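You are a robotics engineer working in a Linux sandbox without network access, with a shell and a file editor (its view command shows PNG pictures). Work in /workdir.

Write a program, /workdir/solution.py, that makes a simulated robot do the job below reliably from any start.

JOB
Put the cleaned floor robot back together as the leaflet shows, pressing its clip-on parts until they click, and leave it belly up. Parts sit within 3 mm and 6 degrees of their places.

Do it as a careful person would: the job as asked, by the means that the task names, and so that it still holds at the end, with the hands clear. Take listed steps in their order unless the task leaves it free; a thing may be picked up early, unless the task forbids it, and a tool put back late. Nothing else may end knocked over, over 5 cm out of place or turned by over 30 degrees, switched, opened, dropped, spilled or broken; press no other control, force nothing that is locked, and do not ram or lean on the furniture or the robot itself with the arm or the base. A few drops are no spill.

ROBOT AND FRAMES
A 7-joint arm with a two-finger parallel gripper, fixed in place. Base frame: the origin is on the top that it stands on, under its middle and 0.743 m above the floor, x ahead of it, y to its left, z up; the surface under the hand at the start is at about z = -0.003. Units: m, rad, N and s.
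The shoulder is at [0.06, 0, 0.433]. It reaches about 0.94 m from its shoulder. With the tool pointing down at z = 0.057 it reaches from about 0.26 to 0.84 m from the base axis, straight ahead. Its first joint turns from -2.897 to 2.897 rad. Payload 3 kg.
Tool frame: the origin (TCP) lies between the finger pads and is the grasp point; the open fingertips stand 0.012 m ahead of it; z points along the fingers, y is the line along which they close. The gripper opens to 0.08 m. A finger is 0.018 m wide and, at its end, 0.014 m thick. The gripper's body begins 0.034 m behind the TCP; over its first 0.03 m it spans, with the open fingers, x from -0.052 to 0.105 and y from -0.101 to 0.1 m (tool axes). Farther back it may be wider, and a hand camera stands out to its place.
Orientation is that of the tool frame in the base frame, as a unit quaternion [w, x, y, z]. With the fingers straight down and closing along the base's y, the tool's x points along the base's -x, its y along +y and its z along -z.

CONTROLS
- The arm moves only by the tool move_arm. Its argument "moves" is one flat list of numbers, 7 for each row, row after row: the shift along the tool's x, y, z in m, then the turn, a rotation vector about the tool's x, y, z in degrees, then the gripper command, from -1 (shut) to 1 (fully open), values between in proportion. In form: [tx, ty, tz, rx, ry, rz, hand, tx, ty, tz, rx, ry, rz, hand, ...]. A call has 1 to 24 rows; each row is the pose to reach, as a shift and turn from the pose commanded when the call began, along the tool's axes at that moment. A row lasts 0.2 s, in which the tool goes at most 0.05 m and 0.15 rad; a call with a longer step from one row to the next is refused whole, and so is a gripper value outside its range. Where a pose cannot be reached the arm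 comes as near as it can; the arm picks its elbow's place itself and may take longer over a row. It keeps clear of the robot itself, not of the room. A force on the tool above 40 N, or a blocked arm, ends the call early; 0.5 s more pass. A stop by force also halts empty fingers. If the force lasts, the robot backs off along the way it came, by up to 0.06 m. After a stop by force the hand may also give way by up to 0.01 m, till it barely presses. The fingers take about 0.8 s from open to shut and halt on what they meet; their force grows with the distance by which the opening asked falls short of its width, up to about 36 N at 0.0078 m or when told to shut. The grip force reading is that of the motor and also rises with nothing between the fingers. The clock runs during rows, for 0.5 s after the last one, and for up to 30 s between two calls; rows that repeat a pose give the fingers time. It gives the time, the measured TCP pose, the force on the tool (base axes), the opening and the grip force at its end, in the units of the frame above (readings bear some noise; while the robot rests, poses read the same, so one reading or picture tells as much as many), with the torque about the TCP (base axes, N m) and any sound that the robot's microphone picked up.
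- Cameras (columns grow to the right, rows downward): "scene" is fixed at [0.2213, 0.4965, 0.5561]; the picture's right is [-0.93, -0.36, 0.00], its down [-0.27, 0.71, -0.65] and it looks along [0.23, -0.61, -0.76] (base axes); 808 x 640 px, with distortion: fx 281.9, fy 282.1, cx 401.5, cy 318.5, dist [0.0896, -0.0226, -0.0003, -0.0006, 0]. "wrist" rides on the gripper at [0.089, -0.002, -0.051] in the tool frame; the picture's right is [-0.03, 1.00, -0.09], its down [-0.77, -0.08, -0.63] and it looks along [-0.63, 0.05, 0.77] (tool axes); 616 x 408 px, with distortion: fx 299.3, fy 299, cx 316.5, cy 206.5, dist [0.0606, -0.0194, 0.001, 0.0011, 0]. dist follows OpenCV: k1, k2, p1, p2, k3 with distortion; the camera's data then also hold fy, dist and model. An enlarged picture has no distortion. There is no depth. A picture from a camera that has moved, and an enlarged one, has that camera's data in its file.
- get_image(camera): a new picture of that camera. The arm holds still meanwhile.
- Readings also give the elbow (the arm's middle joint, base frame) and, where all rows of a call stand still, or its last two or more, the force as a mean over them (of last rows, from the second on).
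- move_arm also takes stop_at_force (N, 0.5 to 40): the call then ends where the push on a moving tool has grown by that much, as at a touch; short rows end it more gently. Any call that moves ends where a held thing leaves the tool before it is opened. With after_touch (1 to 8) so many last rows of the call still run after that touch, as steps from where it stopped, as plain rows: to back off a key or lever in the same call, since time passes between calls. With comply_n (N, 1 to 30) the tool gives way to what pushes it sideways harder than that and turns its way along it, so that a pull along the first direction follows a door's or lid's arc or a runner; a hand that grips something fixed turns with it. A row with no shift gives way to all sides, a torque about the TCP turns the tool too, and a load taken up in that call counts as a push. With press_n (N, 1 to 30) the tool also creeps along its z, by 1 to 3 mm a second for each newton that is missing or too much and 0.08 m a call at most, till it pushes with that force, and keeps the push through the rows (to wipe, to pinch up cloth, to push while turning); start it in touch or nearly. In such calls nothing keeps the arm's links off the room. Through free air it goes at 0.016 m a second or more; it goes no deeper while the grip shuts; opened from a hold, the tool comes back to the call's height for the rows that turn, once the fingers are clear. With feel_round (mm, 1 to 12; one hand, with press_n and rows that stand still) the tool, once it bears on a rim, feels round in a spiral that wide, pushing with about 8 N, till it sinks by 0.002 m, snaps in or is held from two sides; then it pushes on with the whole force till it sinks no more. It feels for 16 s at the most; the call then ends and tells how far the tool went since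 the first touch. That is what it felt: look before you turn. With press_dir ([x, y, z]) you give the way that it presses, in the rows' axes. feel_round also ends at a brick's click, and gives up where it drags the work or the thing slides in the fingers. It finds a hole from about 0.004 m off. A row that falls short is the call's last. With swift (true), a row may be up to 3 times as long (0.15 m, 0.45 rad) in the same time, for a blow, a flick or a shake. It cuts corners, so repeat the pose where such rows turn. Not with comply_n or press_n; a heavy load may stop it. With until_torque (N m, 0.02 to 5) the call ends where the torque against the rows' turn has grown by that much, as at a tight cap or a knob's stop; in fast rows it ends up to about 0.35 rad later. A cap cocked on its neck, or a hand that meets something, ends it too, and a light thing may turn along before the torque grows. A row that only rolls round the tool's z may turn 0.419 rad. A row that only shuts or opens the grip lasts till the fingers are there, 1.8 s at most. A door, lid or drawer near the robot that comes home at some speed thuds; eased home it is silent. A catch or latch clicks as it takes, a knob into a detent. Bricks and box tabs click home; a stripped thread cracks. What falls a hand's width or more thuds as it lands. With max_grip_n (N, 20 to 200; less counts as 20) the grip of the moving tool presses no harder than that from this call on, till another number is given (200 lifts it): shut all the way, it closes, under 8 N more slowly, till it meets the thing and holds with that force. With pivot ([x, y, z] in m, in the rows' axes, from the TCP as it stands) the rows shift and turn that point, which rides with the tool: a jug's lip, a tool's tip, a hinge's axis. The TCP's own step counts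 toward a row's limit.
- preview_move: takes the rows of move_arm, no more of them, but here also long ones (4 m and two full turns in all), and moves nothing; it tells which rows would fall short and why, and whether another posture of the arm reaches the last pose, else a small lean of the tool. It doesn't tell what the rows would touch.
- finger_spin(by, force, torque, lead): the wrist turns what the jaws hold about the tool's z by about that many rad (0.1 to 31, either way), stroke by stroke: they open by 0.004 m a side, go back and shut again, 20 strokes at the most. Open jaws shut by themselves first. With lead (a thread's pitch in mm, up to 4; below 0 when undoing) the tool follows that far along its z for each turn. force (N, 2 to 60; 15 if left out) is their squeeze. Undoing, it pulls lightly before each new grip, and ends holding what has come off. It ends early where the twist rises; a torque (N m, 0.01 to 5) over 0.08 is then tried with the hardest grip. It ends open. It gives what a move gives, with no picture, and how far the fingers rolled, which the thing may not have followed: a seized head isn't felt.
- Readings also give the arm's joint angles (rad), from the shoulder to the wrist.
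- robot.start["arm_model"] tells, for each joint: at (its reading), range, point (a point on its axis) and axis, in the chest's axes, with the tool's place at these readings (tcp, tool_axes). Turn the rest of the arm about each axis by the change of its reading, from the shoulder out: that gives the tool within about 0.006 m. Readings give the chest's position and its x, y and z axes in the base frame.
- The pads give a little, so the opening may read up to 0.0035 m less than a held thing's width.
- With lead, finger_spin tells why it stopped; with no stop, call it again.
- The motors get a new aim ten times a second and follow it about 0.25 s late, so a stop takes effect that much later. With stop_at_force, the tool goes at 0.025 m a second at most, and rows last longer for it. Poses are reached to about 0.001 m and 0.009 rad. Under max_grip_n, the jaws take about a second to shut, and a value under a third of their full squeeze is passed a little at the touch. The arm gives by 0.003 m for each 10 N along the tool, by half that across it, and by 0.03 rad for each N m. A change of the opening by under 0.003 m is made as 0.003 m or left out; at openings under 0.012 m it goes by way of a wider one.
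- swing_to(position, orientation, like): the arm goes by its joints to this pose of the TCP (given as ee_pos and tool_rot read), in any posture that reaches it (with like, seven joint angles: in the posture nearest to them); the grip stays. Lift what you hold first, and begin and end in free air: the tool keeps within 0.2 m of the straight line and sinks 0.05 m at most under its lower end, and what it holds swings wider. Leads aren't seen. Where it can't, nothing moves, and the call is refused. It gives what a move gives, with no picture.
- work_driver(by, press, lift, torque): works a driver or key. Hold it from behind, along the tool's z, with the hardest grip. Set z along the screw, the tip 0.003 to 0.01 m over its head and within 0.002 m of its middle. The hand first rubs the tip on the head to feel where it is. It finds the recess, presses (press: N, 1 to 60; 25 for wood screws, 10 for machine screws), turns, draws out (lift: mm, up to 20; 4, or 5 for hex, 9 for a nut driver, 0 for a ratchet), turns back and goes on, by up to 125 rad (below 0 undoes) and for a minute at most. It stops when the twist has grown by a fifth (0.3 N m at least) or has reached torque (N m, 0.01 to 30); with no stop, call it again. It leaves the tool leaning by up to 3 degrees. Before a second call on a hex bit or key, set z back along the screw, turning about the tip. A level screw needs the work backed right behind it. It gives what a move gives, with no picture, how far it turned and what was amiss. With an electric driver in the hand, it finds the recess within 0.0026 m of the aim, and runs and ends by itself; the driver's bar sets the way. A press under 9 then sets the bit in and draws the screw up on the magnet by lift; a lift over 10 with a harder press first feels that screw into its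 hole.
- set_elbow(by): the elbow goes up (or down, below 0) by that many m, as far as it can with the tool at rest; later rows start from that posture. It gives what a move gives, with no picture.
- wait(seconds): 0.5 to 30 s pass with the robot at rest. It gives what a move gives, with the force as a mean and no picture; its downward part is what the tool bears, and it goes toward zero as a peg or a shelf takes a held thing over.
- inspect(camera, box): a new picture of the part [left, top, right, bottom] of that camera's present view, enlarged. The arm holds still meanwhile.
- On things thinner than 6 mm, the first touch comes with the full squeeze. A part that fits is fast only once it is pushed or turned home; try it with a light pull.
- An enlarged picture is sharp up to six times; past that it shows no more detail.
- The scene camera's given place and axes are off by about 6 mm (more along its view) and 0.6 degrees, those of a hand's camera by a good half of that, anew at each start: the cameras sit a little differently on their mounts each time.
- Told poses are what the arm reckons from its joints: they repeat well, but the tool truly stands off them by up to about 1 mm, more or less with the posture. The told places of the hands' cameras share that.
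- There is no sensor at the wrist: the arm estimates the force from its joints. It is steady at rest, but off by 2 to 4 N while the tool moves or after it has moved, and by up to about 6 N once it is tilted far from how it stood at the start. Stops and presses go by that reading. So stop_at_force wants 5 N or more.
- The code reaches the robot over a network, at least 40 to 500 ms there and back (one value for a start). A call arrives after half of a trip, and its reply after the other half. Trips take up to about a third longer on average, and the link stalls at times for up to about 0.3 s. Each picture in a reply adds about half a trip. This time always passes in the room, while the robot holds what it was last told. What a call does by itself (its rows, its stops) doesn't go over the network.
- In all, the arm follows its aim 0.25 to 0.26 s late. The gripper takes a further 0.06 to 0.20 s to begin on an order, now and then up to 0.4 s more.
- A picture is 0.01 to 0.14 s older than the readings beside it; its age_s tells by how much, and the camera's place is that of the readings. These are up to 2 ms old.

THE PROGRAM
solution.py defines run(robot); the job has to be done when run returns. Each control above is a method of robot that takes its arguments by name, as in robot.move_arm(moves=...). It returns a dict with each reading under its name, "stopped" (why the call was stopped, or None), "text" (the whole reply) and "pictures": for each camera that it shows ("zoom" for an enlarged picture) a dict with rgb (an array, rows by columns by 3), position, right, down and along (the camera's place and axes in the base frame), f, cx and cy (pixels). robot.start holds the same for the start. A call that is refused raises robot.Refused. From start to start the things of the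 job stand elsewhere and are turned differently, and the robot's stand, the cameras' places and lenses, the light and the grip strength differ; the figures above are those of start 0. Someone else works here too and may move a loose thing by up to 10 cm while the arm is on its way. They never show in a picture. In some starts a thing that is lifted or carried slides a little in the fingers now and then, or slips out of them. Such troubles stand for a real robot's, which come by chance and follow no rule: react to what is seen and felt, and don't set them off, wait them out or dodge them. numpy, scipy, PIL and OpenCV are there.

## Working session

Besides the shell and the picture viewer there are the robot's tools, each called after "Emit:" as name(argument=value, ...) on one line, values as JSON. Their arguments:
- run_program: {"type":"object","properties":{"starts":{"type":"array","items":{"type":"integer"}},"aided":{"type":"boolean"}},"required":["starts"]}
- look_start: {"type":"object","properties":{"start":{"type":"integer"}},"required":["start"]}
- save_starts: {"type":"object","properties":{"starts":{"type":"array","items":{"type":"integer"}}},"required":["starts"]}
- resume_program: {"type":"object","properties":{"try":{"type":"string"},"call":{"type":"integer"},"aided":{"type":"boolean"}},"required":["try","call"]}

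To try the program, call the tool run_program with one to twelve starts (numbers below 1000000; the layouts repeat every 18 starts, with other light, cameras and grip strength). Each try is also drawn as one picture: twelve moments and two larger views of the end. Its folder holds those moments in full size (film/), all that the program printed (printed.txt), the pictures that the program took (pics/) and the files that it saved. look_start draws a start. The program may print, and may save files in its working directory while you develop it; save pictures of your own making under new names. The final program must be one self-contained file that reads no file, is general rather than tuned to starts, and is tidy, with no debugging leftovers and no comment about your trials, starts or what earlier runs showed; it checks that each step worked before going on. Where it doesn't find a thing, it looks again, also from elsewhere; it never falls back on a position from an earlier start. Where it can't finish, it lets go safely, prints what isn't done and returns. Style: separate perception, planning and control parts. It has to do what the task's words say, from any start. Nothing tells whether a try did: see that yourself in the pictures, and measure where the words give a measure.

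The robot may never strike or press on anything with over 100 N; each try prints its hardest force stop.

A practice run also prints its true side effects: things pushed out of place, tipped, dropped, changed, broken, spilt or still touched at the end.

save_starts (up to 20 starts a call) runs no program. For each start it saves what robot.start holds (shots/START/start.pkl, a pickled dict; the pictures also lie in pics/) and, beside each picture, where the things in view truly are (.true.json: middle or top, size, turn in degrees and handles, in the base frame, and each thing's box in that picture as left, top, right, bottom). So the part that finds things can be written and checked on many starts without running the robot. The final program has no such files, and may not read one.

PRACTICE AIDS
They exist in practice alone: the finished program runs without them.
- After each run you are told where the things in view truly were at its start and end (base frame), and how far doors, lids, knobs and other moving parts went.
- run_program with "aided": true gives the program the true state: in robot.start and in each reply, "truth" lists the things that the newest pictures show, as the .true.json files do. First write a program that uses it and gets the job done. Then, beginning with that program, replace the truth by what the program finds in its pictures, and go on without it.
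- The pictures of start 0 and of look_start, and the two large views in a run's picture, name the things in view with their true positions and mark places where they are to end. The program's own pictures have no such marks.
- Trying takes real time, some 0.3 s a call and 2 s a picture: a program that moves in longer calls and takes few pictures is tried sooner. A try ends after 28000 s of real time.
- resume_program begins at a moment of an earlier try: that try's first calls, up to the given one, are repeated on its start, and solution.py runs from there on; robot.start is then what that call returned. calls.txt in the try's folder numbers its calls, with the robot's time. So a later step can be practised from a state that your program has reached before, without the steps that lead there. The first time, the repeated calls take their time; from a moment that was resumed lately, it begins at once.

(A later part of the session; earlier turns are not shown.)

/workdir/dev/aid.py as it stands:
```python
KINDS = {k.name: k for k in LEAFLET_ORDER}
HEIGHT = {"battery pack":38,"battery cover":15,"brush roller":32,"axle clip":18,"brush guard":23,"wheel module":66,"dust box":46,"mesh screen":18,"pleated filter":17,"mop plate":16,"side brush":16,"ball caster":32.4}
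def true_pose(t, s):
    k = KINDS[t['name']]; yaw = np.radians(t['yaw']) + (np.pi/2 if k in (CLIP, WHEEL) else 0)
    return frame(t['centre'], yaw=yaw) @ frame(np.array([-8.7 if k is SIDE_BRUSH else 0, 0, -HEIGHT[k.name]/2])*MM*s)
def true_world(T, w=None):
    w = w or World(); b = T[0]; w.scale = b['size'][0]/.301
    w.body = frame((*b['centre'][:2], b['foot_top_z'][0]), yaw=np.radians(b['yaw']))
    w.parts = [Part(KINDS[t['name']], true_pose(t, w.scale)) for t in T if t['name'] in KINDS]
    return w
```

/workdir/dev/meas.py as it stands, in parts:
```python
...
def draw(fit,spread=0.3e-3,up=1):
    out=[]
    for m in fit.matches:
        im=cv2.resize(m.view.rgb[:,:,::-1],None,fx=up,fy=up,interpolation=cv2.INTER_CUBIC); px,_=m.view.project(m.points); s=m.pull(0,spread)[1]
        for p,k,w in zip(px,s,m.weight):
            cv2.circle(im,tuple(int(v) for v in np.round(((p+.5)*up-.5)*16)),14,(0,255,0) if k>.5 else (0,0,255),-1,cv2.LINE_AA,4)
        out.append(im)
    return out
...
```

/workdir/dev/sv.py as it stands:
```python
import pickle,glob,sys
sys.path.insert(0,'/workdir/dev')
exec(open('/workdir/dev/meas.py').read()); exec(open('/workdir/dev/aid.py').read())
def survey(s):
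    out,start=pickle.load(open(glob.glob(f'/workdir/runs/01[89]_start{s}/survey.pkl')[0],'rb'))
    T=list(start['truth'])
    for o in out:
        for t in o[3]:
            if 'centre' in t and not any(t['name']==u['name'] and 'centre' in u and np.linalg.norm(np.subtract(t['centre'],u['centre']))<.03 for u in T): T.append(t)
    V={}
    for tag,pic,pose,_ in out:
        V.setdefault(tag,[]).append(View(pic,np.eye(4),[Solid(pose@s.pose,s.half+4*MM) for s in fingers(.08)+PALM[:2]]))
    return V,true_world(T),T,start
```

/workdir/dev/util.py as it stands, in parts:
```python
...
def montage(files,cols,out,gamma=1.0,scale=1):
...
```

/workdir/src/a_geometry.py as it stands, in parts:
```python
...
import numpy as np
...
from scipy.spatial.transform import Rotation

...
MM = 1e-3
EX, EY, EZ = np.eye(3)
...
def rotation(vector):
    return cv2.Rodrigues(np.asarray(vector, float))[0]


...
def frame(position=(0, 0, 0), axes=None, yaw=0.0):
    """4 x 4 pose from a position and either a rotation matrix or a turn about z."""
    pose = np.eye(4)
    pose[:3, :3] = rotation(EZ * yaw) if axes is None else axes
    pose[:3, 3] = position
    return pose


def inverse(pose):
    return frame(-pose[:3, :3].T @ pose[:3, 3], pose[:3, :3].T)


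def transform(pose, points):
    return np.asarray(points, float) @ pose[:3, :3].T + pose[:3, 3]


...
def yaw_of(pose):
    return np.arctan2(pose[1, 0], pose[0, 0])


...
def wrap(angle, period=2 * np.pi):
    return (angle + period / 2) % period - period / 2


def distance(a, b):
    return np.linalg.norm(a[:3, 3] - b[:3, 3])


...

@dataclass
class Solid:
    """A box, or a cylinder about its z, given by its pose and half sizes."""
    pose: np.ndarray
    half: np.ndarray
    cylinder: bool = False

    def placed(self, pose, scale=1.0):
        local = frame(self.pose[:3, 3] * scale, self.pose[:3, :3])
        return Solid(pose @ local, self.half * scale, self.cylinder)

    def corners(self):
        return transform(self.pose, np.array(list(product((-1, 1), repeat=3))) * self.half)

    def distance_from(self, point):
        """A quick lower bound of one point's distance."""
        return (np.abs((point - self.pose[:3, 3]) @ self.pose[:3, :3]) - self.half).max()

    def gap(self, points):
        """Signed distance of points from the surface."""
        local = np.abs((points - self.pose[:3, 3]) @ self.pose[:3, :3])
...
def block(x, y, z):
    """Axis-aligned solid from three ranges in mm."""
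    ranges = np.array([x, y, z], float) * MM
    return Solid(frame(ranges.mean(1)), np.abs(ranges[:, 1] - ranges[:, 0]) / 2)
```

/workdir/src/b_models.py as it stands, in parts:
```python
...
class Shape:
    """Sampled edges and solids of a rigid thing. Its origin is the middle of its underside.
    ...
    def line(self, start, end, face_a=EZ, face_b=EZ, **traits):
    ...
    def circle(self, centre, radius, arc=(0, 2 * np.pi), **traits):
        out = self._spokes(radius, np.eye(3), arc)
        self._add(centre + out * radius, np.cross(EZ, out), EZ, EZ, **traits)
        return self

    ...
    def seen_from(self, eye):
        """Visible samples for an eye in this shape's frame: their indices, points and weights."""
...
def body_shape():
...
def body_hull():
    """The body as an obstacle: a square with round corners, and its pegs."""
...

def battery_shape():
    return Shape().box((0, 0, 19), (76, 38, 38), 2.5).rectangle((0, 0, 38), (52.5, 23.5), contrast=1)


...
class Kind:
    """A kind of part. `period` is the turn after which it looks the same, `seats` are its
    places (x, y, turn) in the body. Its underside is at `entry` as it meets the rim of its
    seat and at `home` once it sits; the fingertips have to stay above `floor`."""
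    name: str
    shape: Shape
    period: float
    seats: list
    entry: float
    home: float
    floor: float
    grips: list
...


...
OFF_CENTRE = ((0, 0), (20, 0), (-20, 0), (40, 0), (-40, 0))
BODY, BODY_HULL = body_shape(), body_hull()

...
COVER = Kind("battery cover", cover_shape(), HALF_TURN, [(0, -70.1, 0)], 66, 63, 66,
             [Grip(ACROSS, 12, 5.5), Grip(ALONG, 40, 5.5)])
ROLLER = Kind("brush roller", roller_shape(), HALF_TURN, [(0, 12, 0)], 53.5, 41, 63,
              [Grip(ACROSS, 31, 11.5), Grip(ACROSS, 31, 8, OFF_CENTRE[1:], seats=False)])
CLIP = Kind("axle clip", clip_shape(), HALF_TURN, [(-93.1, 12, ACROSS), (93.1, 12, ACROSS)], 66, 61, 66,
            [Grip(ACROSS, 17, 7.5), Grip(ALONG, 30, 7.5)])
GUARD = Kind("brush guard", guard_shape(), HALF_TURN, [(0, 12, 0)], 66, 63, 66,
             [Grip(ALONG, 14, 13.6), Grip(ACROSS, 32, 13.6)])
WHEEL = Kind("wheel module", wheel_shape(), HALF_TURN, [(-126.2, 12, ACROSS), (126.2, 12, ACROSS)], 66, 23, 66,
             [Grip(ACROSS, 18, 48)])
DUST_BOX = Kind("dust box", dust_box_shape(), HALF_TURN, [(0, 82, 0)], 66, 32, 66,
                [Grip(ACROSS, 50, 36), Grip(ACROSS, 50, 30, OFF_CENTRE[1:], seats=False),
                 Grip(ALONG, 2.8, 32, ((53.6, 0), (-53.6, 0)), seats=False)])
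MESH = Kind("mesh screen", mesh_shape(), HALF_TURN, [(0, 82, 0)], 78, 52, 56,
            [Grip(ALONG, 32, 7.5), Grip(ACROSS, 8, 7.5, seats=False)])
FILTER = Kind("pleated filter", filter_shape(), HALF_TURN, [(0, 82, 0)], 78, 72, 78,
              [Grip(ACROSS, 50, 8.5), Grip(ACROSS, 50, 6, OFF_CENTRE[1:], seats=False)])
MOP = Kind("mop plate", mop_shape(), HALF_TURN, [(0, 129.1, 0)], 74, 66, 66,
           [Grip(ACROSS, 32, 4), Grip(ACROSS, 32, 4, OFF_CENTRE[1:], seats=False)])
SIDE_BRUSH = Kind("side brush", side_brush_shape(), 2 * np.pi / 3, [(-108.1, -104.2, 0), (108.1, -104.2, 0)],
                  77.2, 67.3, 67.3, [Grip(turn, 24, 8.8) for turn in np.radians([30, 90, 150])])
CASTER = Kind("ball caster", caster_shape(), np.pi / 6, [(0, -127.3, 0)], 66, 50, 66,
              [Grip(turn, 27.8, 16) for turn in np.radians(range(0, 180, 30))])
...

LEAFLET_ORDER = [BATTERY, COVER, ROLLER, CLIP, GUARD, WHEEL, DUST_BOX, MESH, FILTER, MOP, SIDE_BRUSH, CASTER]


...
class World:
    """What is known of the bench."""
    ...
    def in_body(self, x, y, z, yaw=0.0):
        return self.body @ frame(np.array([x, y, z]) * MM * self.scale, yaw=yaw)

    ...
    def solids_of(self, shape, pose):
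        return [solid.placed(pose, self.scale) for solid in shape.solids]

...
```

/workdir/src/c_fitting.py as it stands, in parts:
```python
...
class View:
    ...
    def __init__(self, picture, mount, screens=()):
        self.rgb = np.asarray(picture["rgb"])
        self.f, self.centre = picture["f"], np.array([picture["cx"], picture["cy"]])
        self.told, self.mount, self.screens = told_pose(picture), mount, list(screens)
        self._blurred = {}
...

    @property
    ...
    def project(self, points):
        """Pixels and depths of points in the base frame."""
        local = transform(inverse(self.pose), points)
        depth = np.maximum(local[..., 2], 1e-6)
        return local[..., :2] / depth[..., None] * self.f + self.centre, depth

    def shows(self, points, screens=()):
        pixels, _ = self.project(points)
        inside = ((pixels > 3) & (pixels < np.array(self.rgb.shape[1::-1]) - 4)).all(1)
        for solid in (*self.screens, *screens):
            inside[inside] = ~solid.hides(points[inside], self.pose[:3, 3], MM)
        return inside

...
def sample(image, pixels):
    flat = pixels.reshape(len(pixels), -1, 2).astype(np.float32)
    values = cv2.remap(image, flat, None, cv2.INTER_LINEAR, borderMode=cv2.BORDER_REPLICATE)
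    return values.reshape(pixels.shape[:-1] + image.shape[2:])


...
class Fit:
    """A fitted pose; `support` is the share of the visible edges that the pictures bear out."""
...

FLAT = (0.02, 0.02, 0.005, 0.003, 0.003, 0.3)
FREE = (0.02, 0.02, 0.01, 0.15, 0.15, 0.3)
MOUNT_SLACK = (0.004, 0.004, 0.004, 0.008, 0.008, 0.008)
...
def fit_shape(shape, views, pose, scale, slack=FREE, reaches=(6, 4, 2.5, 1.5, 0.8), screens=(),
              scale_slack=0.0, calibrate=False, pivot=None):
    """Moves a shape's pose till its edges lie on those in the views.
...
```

```bash
cd /workdir && cat > src/d_finding.py <<'E'
# ======================================================================================
# Perception: finding things
# ======================================================================================

class Chart:
    """Views redrawn on planes parallel to the x-y plane of `ground`, out to `half` either way."""

    def __init__(self, views, ground, half, cell=2 * MM, screens=()):
        self.views, self.ground, self.cell, self.screens = views, ground, cell, screens
        counts = [fft.next_fast_len(int(2 * reach / cell)) for reach in half]
        xs, ys = np.meshgrid(*((np.arange(count) - count / 2) * cell for count in counts))
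        self.points = transform(ground, np.stack([xs, ys, 0 * xs], -1))
        self._edges = {}

    def redraw(self, view, height=0.0):
        """A view's tones on the plane at a height, and where it shows that plane."""
        points = self.points + height * self.ground[:3, 2]
        pixels, depth = view.project(points)
        coarse = points[::3, ::3]
        shown = view.shows(coarse.reshape(-1, 3), self.screens).reshape(coarse.shape[:2])
        shown = cv2.resize(shown.astype(np.float32), depth.shape[::-1]) > 0.99
        return sample(view.tones(0.4 * self.cell * view.f / np.median(depth[::9, ::9])), pixels), shown

    def edges(self, height):
        """The spectrum of the edges at a height; each is a phasor of twice its direction."""
        level = round(height / (2 * self.cell))
        if level not in self._edges:
            total, seen = 0.0, 1e-6
            for view in self.views:
                tones, shown = self.redraw(view, 2 * self.cell * level)
                dx, dy = (cv2.Sobel(tones, -1, *order, scale=0.25) for order in ((1, 0), (0, 1)))
                xx, yy, xy = (cv2.transform(a * b, np.ones((1, 3)) / 3) for a, b in ((dx, dx), (dy, dy), (dx, dy)))
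                total, seen = total + (yy - xx - 2j * xy) * shown / (xx + yy + 0.025 ** 2), seen + shown
            self._edges[level] = fft.fft2(ndimage.gaussian_filter((total / seen).astype(np.complex64), 0.8))
        return self._edges[level]

    def outline(self, shape, scale, side):
        """A shape's outline from above or below: the edges at its height, its points and phasors."""
        index, points, weight = shape.seen_from(10 * side * EZ)
        order = np.argsort(points[:, 2])
        height = points[order[np.searchsorted(np.cumsum(weight[order]), weight.sum() / 2)], 2] * scale
        phasors = (shape.samples[index, 3:5] @ (1, 1j)) ** 2 * weight / weight.sum()
        return self.edges(height), points[:, :2] @ (1, 1j) * scale / self.cell, phasors

    def candidates(self, shape, scale, yaws, count):
        """The likeliest poses of a shape that stands on the ground, turned within a range."""
        outlines = [self.outline(shape, scale, side) for side in ((1, -1) if shape.solids else (1,))]
        turns = int((yaws[1] - yaws[0]) * np.abs(outlines[0][1]).max() / 2) + 1
        best, best_yaw = np.zeros((2, *self.points.shape[:2]), np.float32)
        for yaw in np.linspace(*yaws, turns, endpoint=False):
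            spectrum = 0.0
            for (edges, spokes, phasors), share in zip(outlines, (1.0, 0.7)):
                turned, kernel = spokes * np.exp(1j * yaw), np.zeros_like(edges)
                cells = np.rint([turned.imag, turned.real]).astype(int) % np.reshape(best.shape, (2, 1))
                np.add.at(kernel, tuple(cells), share * phasors * np.exp(2j * yaw))
                spectrum = spectrum + edges * fft.fft2(kernel).conj()
            score = fft.ifft2(spectrum).real
            best_yaw[score > best] = yaw
            best = np.maximum(best, score)
        peaks = np.argwhere((best == cv2.dilate(best, np.ones((7, 7)))) & (best > 0.1))
        peaks = sorted(map(tuple, peaks), key=lambda cell: -best[cell])[:count]
        return [frame(self.points[cell], self.ground[:3, :3]) @ frame(yaw=best_yaw[cell]) for cell in peaks]


def paint_match(paint, pose, scale, views):
    """How well a part at this pose would have the colour of its kind, from 0 to 1."""
    spots, scores = transform(pose, np.array(paint.spots) * MM * scale), [0.0]
    for view in views:
        shown = spots[view.shows(spots)]
        if 2 * len(shown) >= len(spots):
            tones = sample(view.tones(1), view.project(shown)[0][None])[0]
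            colour = tones @ np.exp(2j * np.pi * np.arange(3) / 3) / tones.mean(1)
            traits = np.c_[np.degrees(np.angle(colour)) % 360, np.abs(colour), tones.mean(1) / view.brightness]
            low, high = np.array([paint.hue, paint.saturation, paint.brightness]).T
            miss = (traits - np.clip(traits, low, high)) / (10, 0.06, 0.1)
            scores.append(np.exp(-0.5 * (miss ** 2).sum(1)).mean())
    return max(scores)


def sightings(kind, chart, scale, count):
    """Poses at which the chart's views may show a part of this kind, each with its merit."""
    poses = chart.candidates(kind.shape, scale, (0, kind.period), 60)
    paints = [paint_match(kind.paint, pose, scale, chart.views) for pose in poses]
    ranking = np.argsort([-(0.3 + paint) / (rank + 6) for rank, paint in enumerate(paints)])
    for k in ranking[:count]:
        views = [view for view in chart.views if view.shows(poses[k][None, :3, 3]).any()]
        fit = fit_shape(kind.shape, views, poses[k], scale, FLAT, (6, 4), chart.screens)
        fit = fit_shape(kind.shape, views, fit.pose, scale, FREE, (3, 2), chart.screens)
        yield fit.support * (0.6 + 0.4 * paint_match(kind.paint, fit.pose, scale, views)) * min(1, fit.in_sight + 0.3), fit.pose


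E
python3 - <<'E'
p='src/a_geometry.py';s=open(p).read()
s=s.replace("from scipy.spatial","from scipy import fft, ndimage\nfrom scipy.spatial");open(p,'w').write(s)
p='src/c_fitting.py';s=open(p).read()
s=s.replace("        self._blurred = {}\n","        self._blurred = {}\n        self.brightness = np.median(self.tones(1)[::8, ::8])\n");open(p,'w').write(s)
p='src/b_models.py';s=open(p).read()
s=s.replace('''

@dataclass
class Grip:''','''
@dataclass
class Paint:
    """A part's colour at some spots on it: ranges of hue, saturation and relative brightness."""
    spots: list
    hue: tuple = (0, 360)
    saturation: tuple = (0, 0.12)
    brightness: tuple = (0.7, 2)


def spots(xs, ys, z):
    return list(product(xs, ys, [z]))


BLUE, GREEN, ORANGE, YELLOW = (188, 240), (90, 160), (12, 40), (44, 68)
BLACK, WHITE = (0, 0.75), (1.1, 3)


@dataclass
class Grip:''')
s=s.replace("    grips: list\n","    grips: list\n    paint: Paint = None\n")
s=s.replace("\nLEAFLET_ORDER =",'''BATTERY.paint = Paint(spots((-31, 31), (-10, 0, 10), 38), BLUE, (0.1, 1))
COVER.paint = Paint(spots((-35, 0, 35), (-24, 24), 3), GREEN, (0.04, 0.25))
ROLLER.paint = Paint(spots(range(-60, 61, 20), (-5, 5), 27), ORANGE, (0.4, 2), (0.6, 2))
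CLIP.paint = Paint(spots((-8, 0, 8), (-2, 2), 18), YELLOW, (0.28, 2), (0.9, 3))
GUARD.paint = Paint(spots((0,), (-9, 0, 9), 23), ORANGE, (0.3, 2))
WHEEL.paint = Paint(spots((-35, 0, 35), (-9, 9), 44), saturation=(0, 0.2), brightness=BLACK)
DUST_BOX.paint = Paint(spots((-35, 0, 35), (-10, 10), 25), brightness=(0.8, 1.15))
MESH.paint = Paint(spots((-10, 0, 10), (0,), 17), ORANGE, (0.2, 2))
FILTER.paint = Paint(spots((-40, 0, 40), (-12, 12), 17), brightness=WHITE)
MOP.paint = Paint(spots(range(-80, 81, 40), (-6, 6), 16), BLUE, (0.22, 0.5))
SIDE_BRUSH.paint = Paint(spots((-4, 4), (-4, 4), 16), brightness=WHITE)
CASTER.paint = Paint(spots((-3, 3), (-3, 3), 30), brightness=WHITE)

LEAFLET_ORDER =''')
open(p,'w').write(s)
E
cat > dev/t1.py <<'E'
exec(open('dev/sv.py').read())
import time
for s in map(int,sys.argv[1:]):
    V,w,T,st=survey(s); t=time.time(); line=f'{s}'
    ch=Chart(V['side']+V['over'],w.in_body(0,-50,-3),(.6,.36),screens=w.solids_of(BODY_HULL,w.body)[:2])
    for k in LEAFLET_ORDER:
        C=sorted(sightings(k,ch,w.scale,3+3*len(k.seats)),key=lambda c:-c[0])
        P=[p for p in w.parts if p.kind is k]
        ok=lambda c,p: distance(c,p.pose)<.014 and (k in(CASTER,) or abs(wrap(yaw_of(c)-yaw_of(p.pose),k.period))<.3)
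        wrong=max([c for c,q in C if not any(ok(q,p) for p in P)]+[0])
        line+=' '+k.name.split()[-1][:3]+':'+','.join(next(('%.0f'%(c*100) for i,(c,q) in enumerate(C) if ok(q,p)),'MISS') for p in P)+'(%.0f)'%(wrong*100)
    print(line,'%.1fs'%(time.time()-t),flush=True)
E
export OMP_NUM_THREADS=1 OPENBLAS_NUM_THREADS=1; (python3 dev/t1.py $(seq 18 26) > o1.txt & python3 dev/t1.py $(seq 27 35) > o2.txt; wait; cat o1.txt o2.txt)
```

```text
18 pac:MISS(56) cov:92(43) rol:MISS(40) cli:71,MISS(80) gua:81(40) mod:MISS,MISS(85) box:MISS(80) scr:MISS(70) fil:77(61) pla:63(59) bru:MISS,77(85) cas:MISS(56) 21.9s
19 pac:73(47) cov:MISS(93) rol:83(52) cli:97,86(51) gua:74(47) mod:MISS,MISS(74) box:56(53) scr:73(57) fil:88(51) pla:MISS(79) bru:59,69(50) cas:62(62) 16.8s
20 pac:95(44) cov:91(83) rol:73(53) cli:83,83(65) gua:72(40) mod:MISS,87(61) box:68(77) scr:89(62) fil:91(60) pla:94(53) bru:77,91(49) cas:57(68) 15.2s
21 pac:96(58) cov:84(62) rol:81(49) cli:94,90(68) gua:76(44) mod:79,91(54) box:79(76) scr:83(56) fil:89(54) pla:78(56) bru:75,88(57) cas:65(63) 18.3s
22 pac:71(52) cov:92(59) rol:89(29) cli:71,MISS(74) gua:68(33) mod:84,58(58) box:MISS(71) scr:85(61) fil:MISS(94) pla:82(69) bru:65,92(49) cas:57(64) 18.7s
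23 pac:92(57) cov:88(59) rol:73(39) cli:72,97(66) gua:85(42) mod:83,94(65) box:73(62) scr:82(61) fil:88(61) pla:93(67) bru:81,92(58) cas:65(66) 21.1s
24 pac:64(57) cov:81(54) rol:68(38) cli:75,83(64) gua:69(36) mod:74,90(58) box:70(76) scr:71(51) fil:76(54) pla:MISS(85) bru:73,84(51) cas:71(58) 21.1s
25 pac:85(54) cov:93(56) rol:71(52) cli:77,70(73) gua:76(49) mod:84,91(59) box:74(69) scr:86(54) fil:92(61) pla:94(40) bru:83,92(54) cas:61(59) 20.7s
26 pac:75(55) cov:MISS(85) rol:MISS(57) cli:MISS,82(96) gua:72(45) mod:MISS,MISS(95) box:MISS(65) scr:MISS(92) fil:MISS(93) pla:MISS(80) bru:MISS,MISS(90) cas:75(54) 23.5s
27 pac:53(51) cov:76(76) rol:81(57) cli:84,92(64) gua:87(43) mod:86,MISS(55) box:83(63) scr:82(60) fil:77(60) pla:MISS(80) bru:80,97(59) cas:65(68) 18.3s
28 pac:92(57) cov:83(52) rol:82(36) cli:96,97(54) gua:77(37) mod:85,92(62) box:78(71) scr:91(52) fil:89(65) pla:94(66) bru:89,94(50) cas:73(50) 16.0s
29 pac:69(58) cov:78(47) rol:69(46) cli:60,73(58) gua:78(39) mod:MISS,85(70) box:MISS(58) scr:73(60) fil:78(55) pla:MISS(90) bru:MISS,75(70) cas:67(60) 18.4s
30 pac:95(57) cov:90(53) rol:81(49) cli:94,94(82) gua:74(34) mod:91,MISS(64) box:73(66) scr:92(52) fil:89(58) pla:91(74) bru:82,MISS(93) cas:65(64) 16.9s
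31 pac:69(54) cov:86(51) rol:79(52) cli:95,97(59) gua:75(45) mod:84,91(64) box:71(52) scr:77(54) fil:74(61) pla:94(44) bru:87,88(48) cas:62(57) 21.8s
32 pac:66(49) cov:95(67) rol:75(69) cli:79,63(77) gua:89(43) mod:MISS,83(61) box:68(72) scr:79(65) fil:77(62) pla:74(56) bru:62,75(56) cas:MISS(64) 20.6s
33 pac:83(59) cov:87(49) rol:77(43) cli:61,96(80) gua:82(44) mod:MISS,86(62) box:MISS(71) scr:88(59) fil:93(55) pla:MISS(95) bru:MISS,85(57) cas:61(63) 21.3s
34 pac:77(62) cov:78(54) rol:62(44) cli:98,76(59) gua:86(42) mod:MISS,83(61) box:80(69) scr:MISS(82) fil:80(66) pla:MISS(81) bru:72,79(41) cas:MISS(55) 22.0s
35 pac:MISS(95) cov:94(57) rol:73(55) cli:71,MISS(66) gua:67(52) mod:81,MISS(58) box:70(65) scr:MISS(87) fil:MISS(85) pla:MISS(92) bru:62,MISS(83) cas:64(66) 19.5s
```

```bash
cd /workdir && cat >> dev/sv.py <<'E'
def calibrated(s):
    V,w,T,st=survey(s); vs=sum(V.values(),[]); m=np.eye(4)
    for v in vs: v.mount=m
    f=fit_shape(BODY,vs,w.body,w.scale,(.001,.001,.001,.002,.002,.02),(12,8,5,3,2),calibrate=True)
    return V,w,T,st
E
sed -i 's/=survey(s)/=calibrated(s)/' dev/t1.py
export OMP_NUM_THREADS=1 OPENBLAS_NUM_THREADS=1; (python3 dev/t1.py $(seq 18 26) > o1.txt & python3 dev/t1.py $(seq 27 35) > o2.txt; wait; cat o1.txt o2.txt)
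```

```text
18 pac:43(57) cov:93(47) rol:84(41) cli:96,94(61) gua:93(45) mod:92,MISS(66) box:85(80) scr:86(59) fil:91(61) pla:93(65) bru:87,88(61) cas:63(55) 23.1s
19 pac:89(39) cov:93(53) rol:83(51) cli:98,95(51) gua:90(51) mod:84,MISS(73) box:72(54) scr:87(57) fil:89(59) pla:86(53) bru:84,90(50) cas:57(60) 20.9s
20 pac:95(47) cov:91(83) rol:81(49) cli:97,96(83) gua:81(39) mod:95,93(60) box:72(77) scr:87(62) fil:90(61) pla:94(53) bru:91,91(52) cas:78(60) 21.0s
21 pac:97(57) cov:84(58) rol:81(56) cli:94,95(68) gua:88(46) mod:86,90(58) box:79(76) scr:84(60) fil:89(57) pla:78(47) bru:84,89(57) cas:73(61) 21.0s
22 pac:93(51) cov:92(59) rol:89(46) cli:92,94(64) gua:68(33) mod:92,80(56) box:71(62) scr:91(62) fil:96(47) pla:83(68) bru:88,93(58) cas:69(64) 22.0s
23 pac:97(64) cov:90(58) rol:84(47) cli:98,97(58) gua:89(41) mod:98,97(71) box:81(62) scr:93(60) fil:90(62) pla:92(62) bru:89,95(56) cas:79(66) 23.6s
24 pac:75(56) cov:88(57) rol:74(35) cli:94,96(66) gua:74(42) mod:81,94(60) box:76(78) scr:84(53) fil:87(53) pla:93(72) bru:91,94(48) cas:78(47) 23.1s
25 pac:90(54) cov:93(61) rol:81(53) cli:85,97(71) gua:82(52) mod:96,93(62) box:79(74) scr:84(57) fil:91(61) pla:96(43) bru:91,94(54) cas:69(62) 22.7s
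26 pac:87(62) cov:88(49) rol:82(61) cli:97,98(61) gua:80(46) mod:97,98(63) box:88(57) scr:94(57) fil:94(54) pla:90(45) bru:87,94(64) cas:75(55) 20.3s
27 pac:96(51) cov:89(76) rol:86(61) cli:90,95(66) gua:88(42) mod:95,MISS(56) box:83(63) scr:85(61) fil:78(63) pla:MISS(80) bru:88,97(60) cas:71(67) 19.4s
28 pac:93(57) cov:84(52) rol:81(34) cli:97,97(60) gua:77(37) mod:90,93(77) box:78(76) scr:89(51) fil:85(65) pla:97(63) bru:90,95(49) cas:76(56) 21.7s
29 pac:83(60) cov:91(49) rol:84(46) cli:91,93(52) gua:86(41) mod:88,96(68) box:78(63) scr:83(60) fil:93(57) pla:91(46) bru:89,95(49) cas:63(52) 24.4s
30 pac:96(52) cov:90(54) rol:83(45) cli:93,90(74) gua:75(35) mod:92,MISS(68) box:74(66) scr:92(53) fil:89(57) pla:92(76) bru:83,93(60) cas:67(64) 22.8s
31 pac:73(54) cov:87(49) rol:84(50) cli:97,97(57) gua:88(50) mod:93,93(62) box:72(51) scr:81(53) fil:77(63) pla:94(48) bru:89,93(54) cas:65(62) 26.0s
32 pac:97(58) cov:95(67) rol:83(57) cli:98,96(77) gua:89(42) mod:92,95(61) box:76(72) scr:91(66) fil:93(60) pla:85(56) bru:87,94(58) cas:79(58) 23.1s
33 pac:85(60) cov:87(51) rol:88(44) cli:93,96(55) gua:84(44) mod:MISS,92(64) box:MISS(71) scr:92(59) fil:94(56) pla:94(88) bru:MISS,92(56) cas:83(63) 22.0s
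34 pac:76(58) cov:91(76) rol:86(46) cli:98,96(60) gua:86(44) mod:MISS,96(63) box:80(72) scr:92(61) fil:90(66) pla:92(65) bru:90,94(53) cas:MISS(62) 22.3s
35 pac:95(60) cov:94(57) rol:90(57) cli:96,96(66) gua:91(58) mod:95,95(65) box:76(70) scr:95(65) fil:91(63) pla:89(51) bru:89,94(58) cas:81(64) 16.4s
```

```bash
cd /workdir && cat > dev/t2.py <<'E'
exec(open('dev/sv.py').read())
rows=[]
for s,k in ((18,WHEEL),(19,WHEEL),(27,WHEEL),(30,WHEEL),(33,WHEEL),(34,WHEEL),(27,MOP),(33,DUST_BOX),(33,SIDE_BRUSH),(34,CASTER),(19,CASTER)):
    V,w,T,st=calibrated(s); vs=V['side']+V['over']; row=[]
    ch=Chart(vs,w.in_body(0,-50,-3),(.6,.36),screens=w.solids_of(BODY_HULL,w.body)[:2])
    C=ch.candidates(k.shape,w.scale,(0,k.period),200)
    for p in [p for p in w.parts if p.kind is k]:
        f=fit_shape(k.shape,vs,p.pose,w.scale,FREE,(4,3,2),ch.screens)
        near=[(i,round(distance(c,p.pose)*1e3),round(np.degrees(wrap(yaw_of(c)-yaw_of(p.pose),k.period))),round(paint_match(k.paint,c,w.scale,vs),1)) for i,c in enumerate(C) if distance(c,p.pose)<.02][:3]
        print(s,k.name,round(f.support,2),round(f.in_sight,2),round(paint_match(k.paint,f.pose,w.scale,vs),2),(inverse(w.body)@f.pose)[:3,3],[tuple(map(float,n)) for n in near],'dark cands',sum(paint_match(k.paint,c,w.scale,vs)>.7 for c in C[:60]))
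        for m,im in list(zip(f.matches,draw(f,up=2)))[::2][:2]:
            c=m.view.project(m.points)[0].mean(0)*2; row.append(cv2.getRectSubPix(im,(200,200),tuple(c)))
    rows+=row
montage(rows,8,'v.png')
E
python3 dev/t2.py
```

```text
18 wheel module 0.92 1.0 1.0 [-0.21 -0.06  0.  ] [(6.0, 4.0, -1.0, 1.0)] dark cands 18
18 wheel module 0.98 1.0 0.95 [ 0.19 -0.02  0.  ] [(19.0, 8.0, -1.0, 1.0), (67.0, 15.0, -1.0, 1.0)] dark cands 18
19 wheel module 0.84 1.0 1.0 [-0.2  -0.09  0.  ] [(16.0, 4.0, -2.0, 1.0)] dark cands 19
19 wheel module 0.89 1.0 1.0 [0.18 0.01 0.  ] [(25.0, 6.0, 2.0, 1.0)] dark cands 19
27 wheel module 0.95 1.0 1.0 [-0.2  -0.05 -0.  ] [(6.0, 3.0, -1.0, 1.0)] dark cands 11
27 wheel module 0.94 1.0 1.0 [ 0.18  0.   -0.  ] [(32.0, 4.0, -2.0, 1.0), (51.0, 10.0, -2.0, 1.0)] dark cands 11
30 wheel module 0.92 1.0 1.0 [-0.19 -0.02  0.  ] [(3.0, 14.0, -1.0, 1.0), (10.0, 5.0, -1.0, 1.0), (31.0, 17.0, -1.0, 1.0)] dark cands 16
30 wheel module 0.83 1.0 1.0 [ 0.2  -0.04  0.  ] [(35.0, 4.0, 0.0, 1.0), (45.0, 11.0, 0.0, 1.0), (46.0, 16.0, 5.0, 1.0)] dark cands 16
33 wheel module 0.95 1.0 1.0 [-0.2  -0.02  0.  ] [(54.0, 4.0, 2.0, 1.0), (99.0, 14.0, 19.0, 1.0)] dark cands 11
33 wheel module 0.92 1.0 1.0 [ 0.2  -0.01  0.  ] [(10.0, 3.0, 3.0, 1.0), (135.0, 18.0, -13.0, 1.0)] dark cands 11
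34 wheel module 0.93 1.0 1.0 [-0.17 -0.   -0.  ] [(38.0, 2.0, 2.0, 1.0), (158.0, 14.0, -3.0, 1.0)] dark cands 10
34 wheel module 0.96 1.0 1.0 [0.19 0.01 0.  ] [(0.0, 3.0, 1.0, 1.0)] dark cands 10
27 mop plate 0.92 1.0 1.0 [ 0.34  0.16 -0.  ] [(0.0, 3.0, 0.0, 1.0), (72.0, 13.0, -10.0, 0.6)] dark cands 1
33 dust box 0.87 1.0 0.99 [-0.46 -0.14 -0.  ] [(13.0, 3.0, 0.0, 0.9), (199.0, 14.0, 0.0, 0.9)] dark cands 23
33 side brush 0.97 0.08 0.0 [-0.22 -0.3  -0.01] [] dark cands 25
33 side brush 0.92 1.0 1.0 [0.28 0.01 0.  ] [(0.0, 4.0, 0.0, 1.0)] dark cands 25
34 ball caster 0.85 0.45 0.0 [-0.23 -0.29 -0.01] [(26.0, 17.0, -14.0, 0.8), (32.0, 6.0, 1.0, 0.0)] dark cands 22
19 ball caster 0.57 1.0 1.0 [-0.35 -0.14 -0.  ] [(1.0, 4.0, 3.0, 1.0)] dark cands 14
```

View /workdir/v.png

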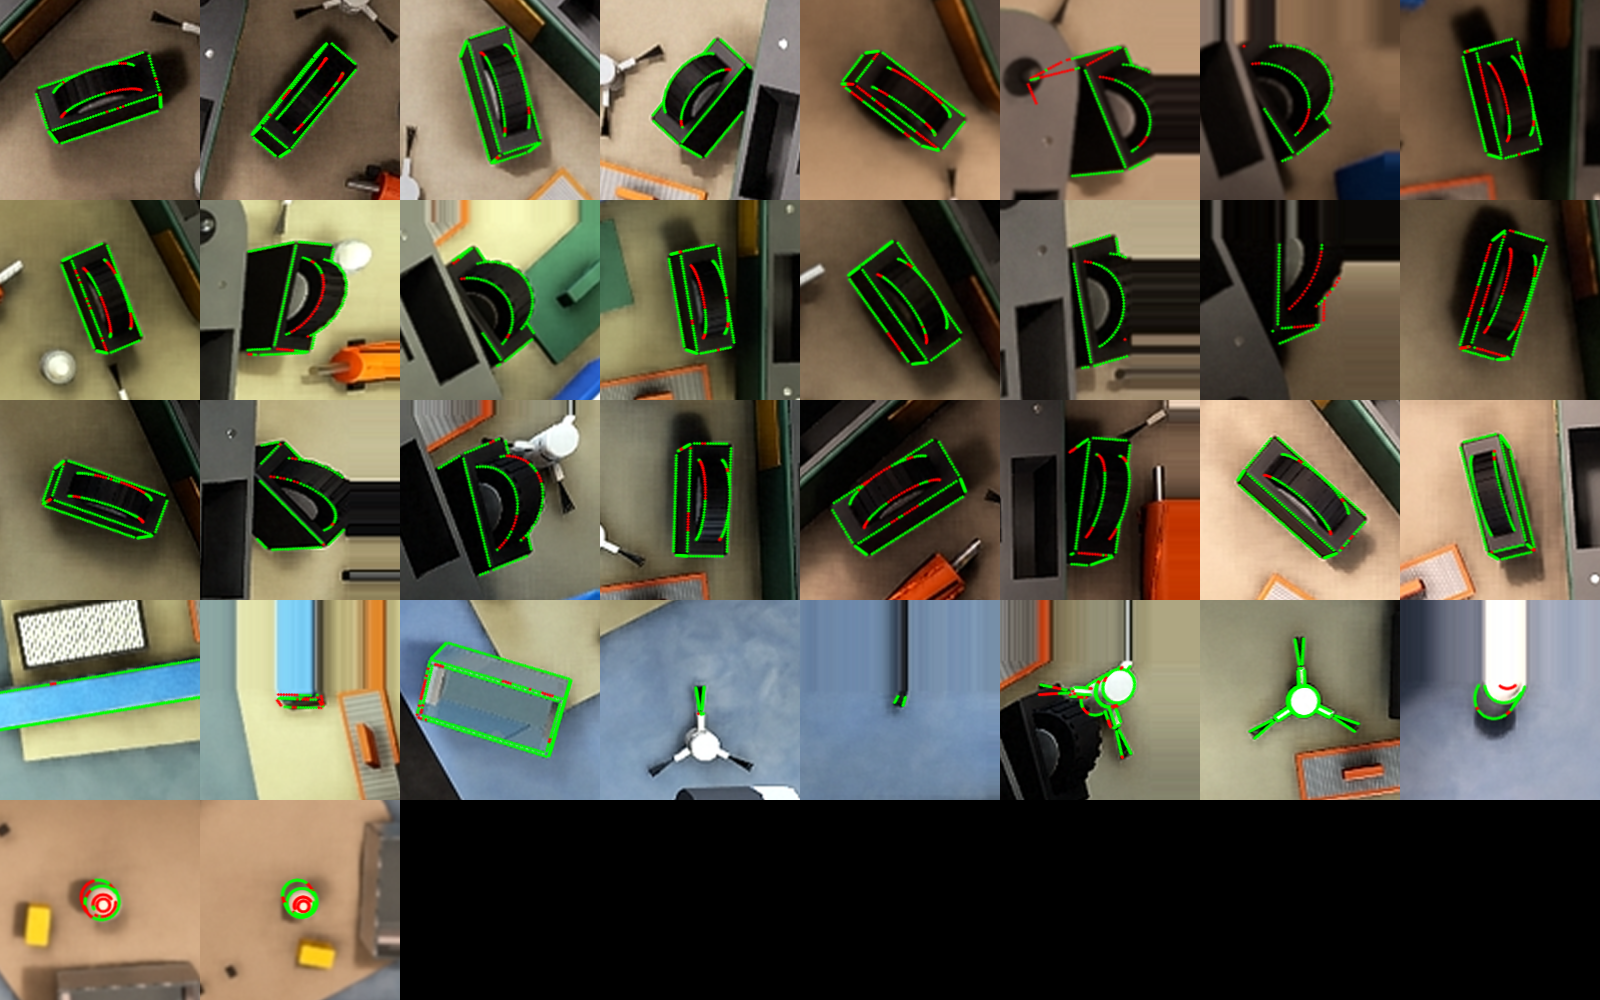

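```bash
cd /workdir && python3 - <<'E'
p='src/d_finding.py';s=open(p).read()
s=s.replace('''        height = points[order[np.searchsorted(np.cumsum(weight[order]), weight.sum() / 2)], 2] * scale
        phasors = (shape.samples[index, 3:5] @ (1, 1j)) ** 2 * weight / weight.sum()
        return self.edges(height), points''','''        height = points[order[np.searchsorted(np.cumsum(weight[order]), weight.sum() / 2)], 2]
        weight = weight * (np.abs(points[:, 2] - height) < 0.015)
        phasors = (shape.samples[index, 3:5] @ (1, 1j)) ** 2 * weight / weight.sum()
        return self.edges(height * scale), points''')
s=s[:s.index('def sightings')]
s+='''def merit(kind, fit, views):
    """How sure it is that a fit shows a part of this kind."""
    return fit.support * (0.6 + 0.4 * paint_match(kind.paint, fit.pose, fit.scale, views)) * min(1, fit.in_sight + 0.5)


def sightings(kind, chart, scale, is_free):
    """Free places at which the chart may show a part of this kind, with merits, likely ones first."""
    poses = [pose for pose in chart.candidates(kind.shape, scale, (0, kind.period), 80) if is_free(kind, pose)][:40]
    odds = [(0.1 + paint_match(kind.paint, pose, scale, chart.views)) / (rank + 5) for rank, pose in enumerate(poses)]
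    for k in np.argsort(odds)[::-1][:6]:
        views = [view for view in chart.views if view.shows(transform(poses[k], kind.shape.samples[::20, :3])).any()]
        fit = fit_shape(kind.shape, views, poses[k], scale, FLAT, (6, 4), chart.screens)
        fit = fit_shape(kind.shape, views, fit.pose, scale, RESTING, (3, 2), chart.screens)
        yield merit(kind, fit, views), fit.pose


def find_body(views, middle):
    """The best fit of the body to views from high above a point of the bench."""
    poses = Chart(views, frame(middle), (0.6, 0.6), 3 * MM, World.STAND).candidates(BODY, 0.96, (0, 2 * np.pi), 3)
    fits = [fit_shape(BODY, views, pose, 0.96, FLAT, (10, 7, 5, 3, 2), World.STAND, 0.03) for pose in poses]
    return max(fits, key=lambda fit: fit.support * fit.in_sight, default=Fit(np.eye(4), 1.0))


def find_leaflet(views, world):
    """The best fit of the leaflet, which stands behind the body."""
    screens = world.STAND + world.solids_of(BODY_HULL, world.body)
    chart = Chart(views, world.in_body(0, 330, -8), (0.55, 0.35), 3 * MM, screens)
    fits = [fit_shape(LEAFLET, views, pose, 1.0, FLAT, (25, 15, 8, 5, 3), screens, 0.02)
            for pose in chart.candidates(LEAFLET, 1.0, (-0.8, 0.8), 8)]
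    return max(fits, key=lambda fit: fit.support, default=Fit(np.eye(4), 1.0))


def find_heaps(chart):
    """Pillars that stand for the heaps of red and orange cloth on a chart."""
    seen, red = 0, 0
    for view in chart.views:
        tones, shown = chart.redraw(view, 0.04)
        seen, red = seen + shown, red + shown * (tones[..., 0] > 1.2 * tones[..., 1])
    mask = cv2.morphologyEx((2 * red > seen).astype(np.uint8), cv2.MORPH_CLOSE, np.ones((5, 5)))
    mask = cv2.morphologyEx(mask, cv2.MORPH_OPEN, cv2.getStructuringElement(cv2.MORPH_ELLIPSE, (int(0.055 / chart.cell),) * 2))
    stride = int(0.04 / chart.cell)
    inward = cv2.distanceTransform(mask, cv2.DIST_L2, 3)[::stride, ::stride] * chart.cell
    return [Solid(frame(point), np.array([0.024, 0.024, min(0.04 + depth, 0.12)]), True)
            for point, depth in zip(chart.points[::stride, ::stride][inward > 0], inward[inward > 0])]


def is_bare(views, middle, radius):
    """Whether the bench is plain round a point. None if the views do not show all of it."""
    chart = Chart(views, frame(middle), (radius + 0.01,) * 2)
    disc = np.linalg.norm(chart.points - middle, axis=2) < radius
    for view in views:
        tones, shown = chart.redraw(view)
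        if shown[disc].all():
            steps = cv2.morphologyEx(tones, cv2.MORPH_GRADIENT, np.ones((3, 3))).max(2)
            return (steps[disc] > 0.06).sum() < 4
    return None


def chevron_side(pose, scale, views):
    """Above zero if the chevrons on top of the roller point along its y, else below."""
    chart = Chart(views, frame(pose[:3, 3], yaw=yaw_of(pose)), (0.064, 0.008), 0.5 * MM)
    slant = fft.ifft2(chart.edges(28 * MM * scale)).imag[2:-2]
    return -(slant * np.linspace(-1, 1, slant.shape[1])).mean()


'''
open(p,'w').write(s)
p='src/c_fitting.py';s=open(p).read()
s=s.replace("FLAT = (0.02, 0.02, 0.005, 0.003, 0.003, 0.3)\n","FLAT = (0.02, 0.02, 0.002, 0.003, 0.003, 0.3)\nRESTING = (0.02, 0.02, 0.001, 0.05, 0.05, 0.3)\n");open(p,'w').write(s)
p='src/b_models.py';s=open(p).read()
s=s.replace('''def battery_shape''','''def leaflet_shape():
    """An A3 sheet that leans back on a prop. Its origin is the middle of its lower edge."""
    lean = rotation(EX * np.pi / 3)
    top, front, half = 297 * lean[:, 1], lean[:, 2], 210 * EX
    shape = Shape(6.0).line(-half, half, front, -EZ).line(top + half, top - half, front, EZ, weight=3)
    shape.line(half, half + top, front, EX).line(top - half, -half, front, -EX)
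    shape.solids = [block((-210, 210), (0, 297), (-10, -1)).placed(frame(axes=lean)),
                    block((-210, 210), (100, 190), (5, 130)), block((-210, 210), (150, 170), (130, 245))]
    return shape


def battery_shape''').replace("BODY, BODY_HULL = body_shape(), body_hull()","BODY, BODY_HULL, LEAFLET = body_shape(), body_hull(), leaflet_shape()")
open(p,'w').write(s)
E
cat > dev/t3.py <<'E'
exec(open('dev/sv.py').read())
import time
L=[];O=[]
for s in range(18,36):
    V,w,T,st=survey(s); t=time.time()
    b=find_body(V['over'],(.48,0,0)); line=f'{s} body {b.support:.2f} {b.in_sight:.2f} d {distance(b.pose,w.body)*1e3:.0f} sc {b.scale/w.scale:.3f}'
    V,w,T,st=calibrated(s)
    for vs in (V['leaf'],V['leaf']+V['over']):
        f=find_leaflet(vs,w); r=inverse(w.body)@f.pose
        line+=f' | {f.support:.2f} {f.in_sight:.2f} sc {f.scale:.3f} {(r[:3,3]*1e3).round()} {np.degrees(yaw_of(r)):.0f}'
    g=fit_shape(LEAFLET,vs+V['side'],f.pose,f.scale,FREE,(6,4,3),(),.03); r=inverse(w.body)@g.pose
    line+=f' | {g.support:.2f} sc {g.scale:.3f} z {r[2,3]*1e3:.0f} tilt {np.degrees(r[2,1]):.1f}'
    ro=[p for p in w.parts if p.kind is ROLLER][0]
    print(line,'chev %.2f'%chevron_side(ro.pose,w.scale,V['side']),'%.0fs'%(time.time()-t),flush=True)
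    P=g.pose@frame(axes=rotation(EX*np.pi/3)); ch=Chart(vs,P@frame((0,.15,0)),(.22,.16),1.2*MM); im=np.zeros(ch.points.shape,'f4')
    for v in vs[::-1]:
        a,m=ch.redraw(v); im[m]=a[m]
    L.append((im[::-1,:,::-1]**2*255).astype('u1'))
    ch=Chart(sum(V.values(),[]),w.in_body(0,50,-3),(.8,.5),4*MM,w.solids_of(BODY_HULL,w.body)+[q.placed(f.pose) for q in LEAFLET.solids]); im=np.zeros(ch.points.shape,'f4')
    for v in V['leaf']+V['over']+V['side']:
        a,m=ch.redraw(v,.04); im[m]=a[m]
    im=(im[:,:,::-1]**2*255).astype('u1').copy()
    for h in find_heaps(ch):
        c=transform(inverse(ch.ground),h.pose[:3,3])[:2]/ch.cell+np.array(im.shape[1::-1])/2; cv2.circle(im,tuple(map(int,c)),6,(255,255,255),1)
    O.append(im[::-1])
montage(L,4,'v.png');montage(O,4,'v1.png')
E
python3 dev/t3.py
```

```text
18 body 0.91 1.00 d 10 sc 1.018 | 0.90 1.00 sc 0.992 [-106.  201.   -8.] 3 | 0.89 1.00 sc 0.987 [-105.  201.   -5.] 3 | 0.90 sc 0.977 z -1 tilt -0.8 chev 0.02 5s
19 body 0.86 1.00 d 7 sc 1.013 | 0.94 1.00 sc 1.020 [-73. 185.  -7.] 8 | 0.87 1.00 sc 0.982 [-71. 182.   3.] 8 | 0.87 sc 0.975 z 8 tilt 1.4 chev 0.01 4s
20 body 0.89 1.00 d 4 sc 1.006 | 0.86 1.00 sc 1.000 [-24. 197.  -8.] 5 | 0.87 1.00 sc 1.006 [-24. 198. -10.] 5 | 0.88 sc 1.001 z -8 tilt 1.6 chev 0.05 5s
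21 body 0.85 1.00 d 4 sc 1.008 | 0.88 1.00 sc 1.000 [-56. 203.  -7.] 10 | 0.83 1.00 sc 0.999 [-57. 201.  -6.] 9 | 0.85 sc 0.996 z -5 tilt 1.4 chev 0.05 4s
22 body 0.89 1.00 d 7 sc 1.009 | 0.88 1.00 sc 0.991 [-14. 207.  -8.] -2 | 0.88 1.00 sc 0.989 [-14. 207.  -7.] -2 | 0.89 sc 0.982 z -3 tilt -0.1 chev 0.04 5s
23 body 0.92 1.00 d 4 sc 1.001 | 0.88 1.00 sc 0.990 [-48. 206.  -8.] -6 | 0.90 1.00 sc 0.978 [-48. 204.  -1.] -6 | 0.92 sc 0.974 z 1 tilt -0.5 chev 0.03 5s
24 body 0.88 1.00 d 6 sc 1.004 | 0.84 1.00 sc 0.991 [-38. 211.  -8.] -2 | 0.85 1.00 sc 0.983 [-38. 209.  -3.] -2 | 0.87 sc 0.977 z -0 tilt -0.5 chev 0.03 5s
25 body 0.90 1.00 d 4 sc 0.996 | 0.90 0.96 sc 1.002 [-63. 220.  -8.] -7 | 0.91 0.96 sc 1.000 [-63. 219.  -6.] -7 | 0.90 sc 1.001 z -7 tilt 1.6 chev 0.06 5s
26 body 0.91 1.00 d 10 sc 1.022 | 0.91 0.95 sc 0.991 [ -9. 218.  -8.] -5 | 0.91 0.95 sc 0.985 [ -9. 216.  -5.] -5 | 0.90 sc 0.975 z -0 tilt -0.6 chev 0.03 5s
27 body 0.93 1.00 d 6 sc 1.004 | 0.92 0.93 sc 0.999 [-55. 221.  -8.] 0 | 0.90 0.93 sc 0.994 [-55. 220.  -4.] 0 | 0.89 sc 0.998 z -6 tilt 1.7 chev 0.02 5s
28 body 0.87 1.00 d 4 sc 0.994 | 0.91 0.67 sc 0.957 [ 17. -25.  -9.] -6 | 0.88 1.00 sc 0.996 [-37. 237.  -6.] -6 | 0.85 sc 0.999 z -7 tilt 1.3 chev 0.02 5s
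29 body 0.90 1.00 d 9 sc 1.002 | 0.89 1.00 sc 0.992 [ 17. 216.  -8.] -2 | 0.90 1.00 sc 0.978 [ 16. 214.  -0.] -2 | 0.91 sc 0.975 z 1 tilt -0.5 chev 0.02 5s
30 body 0.91 1.00 d 6 sc 1.006 | 0.86 1.00 sc 1.001 [-39. 201.  -8.] -0 | 0.86 1.00 sc 1.005 [-39. 201. -10.] -0 | 0.87 sc 0.999 z -6 tilt 1.4 chev 0.02 5s
31 body 0.89 1.00 d 6 sc 1.008 | 0.91 0.91 sc 0.998 [  3. 201.  -7.] -7 | 0.90 0.91 sc 1.000 [  3. 200.  -8.] -7 | 0.86 sc 1.001 z -9 tilt 1.2 chev 0.02 5s
32 body 0.92 1.00 d 6 sc 1.008 | 0.93 1.00 sc 0.992 [-49. 239.  -8.] 3 | 0.93 1.00 sc 0.987 [-49. 239.  -6.] 3 | 0.94 sc 0.982 z -2 tilt -0.2 chev 0.02 6s
33 body 0.92 1.00 d 5 sc 1.005 | 0.94 0.93 sc 0.994 [-36. 229.  -8.] -0 | 0.85 0.94 sc 0.998 [-35. 228. -10.] 0 | 0.87 sc 0.990 z -5 tilt -0.3 chev 0.06 5s
34 body 0.92 1.00 d 8 sc 1.016 | 0.93 0.61 sc 0.982 [ 49. -43.  -8.] 2 | 0.92 0.90 sc 0.981 [-39. 232.  -3.] 2 | 0.93 sc 0.976 z -0 tilt -0.5 chev 0.05 5s
35 body 0.93 1.00 d 9 sc 1.002 | 0.95 0.62 sc 0.985 [  3. -29.  -8.] -0 | 0.92 1.00 sc 0.990 [-44. 229.  -7.] -3 | 0.92 sc 0.981 z -2 tilt -0.2 chev 0.02 5s
```

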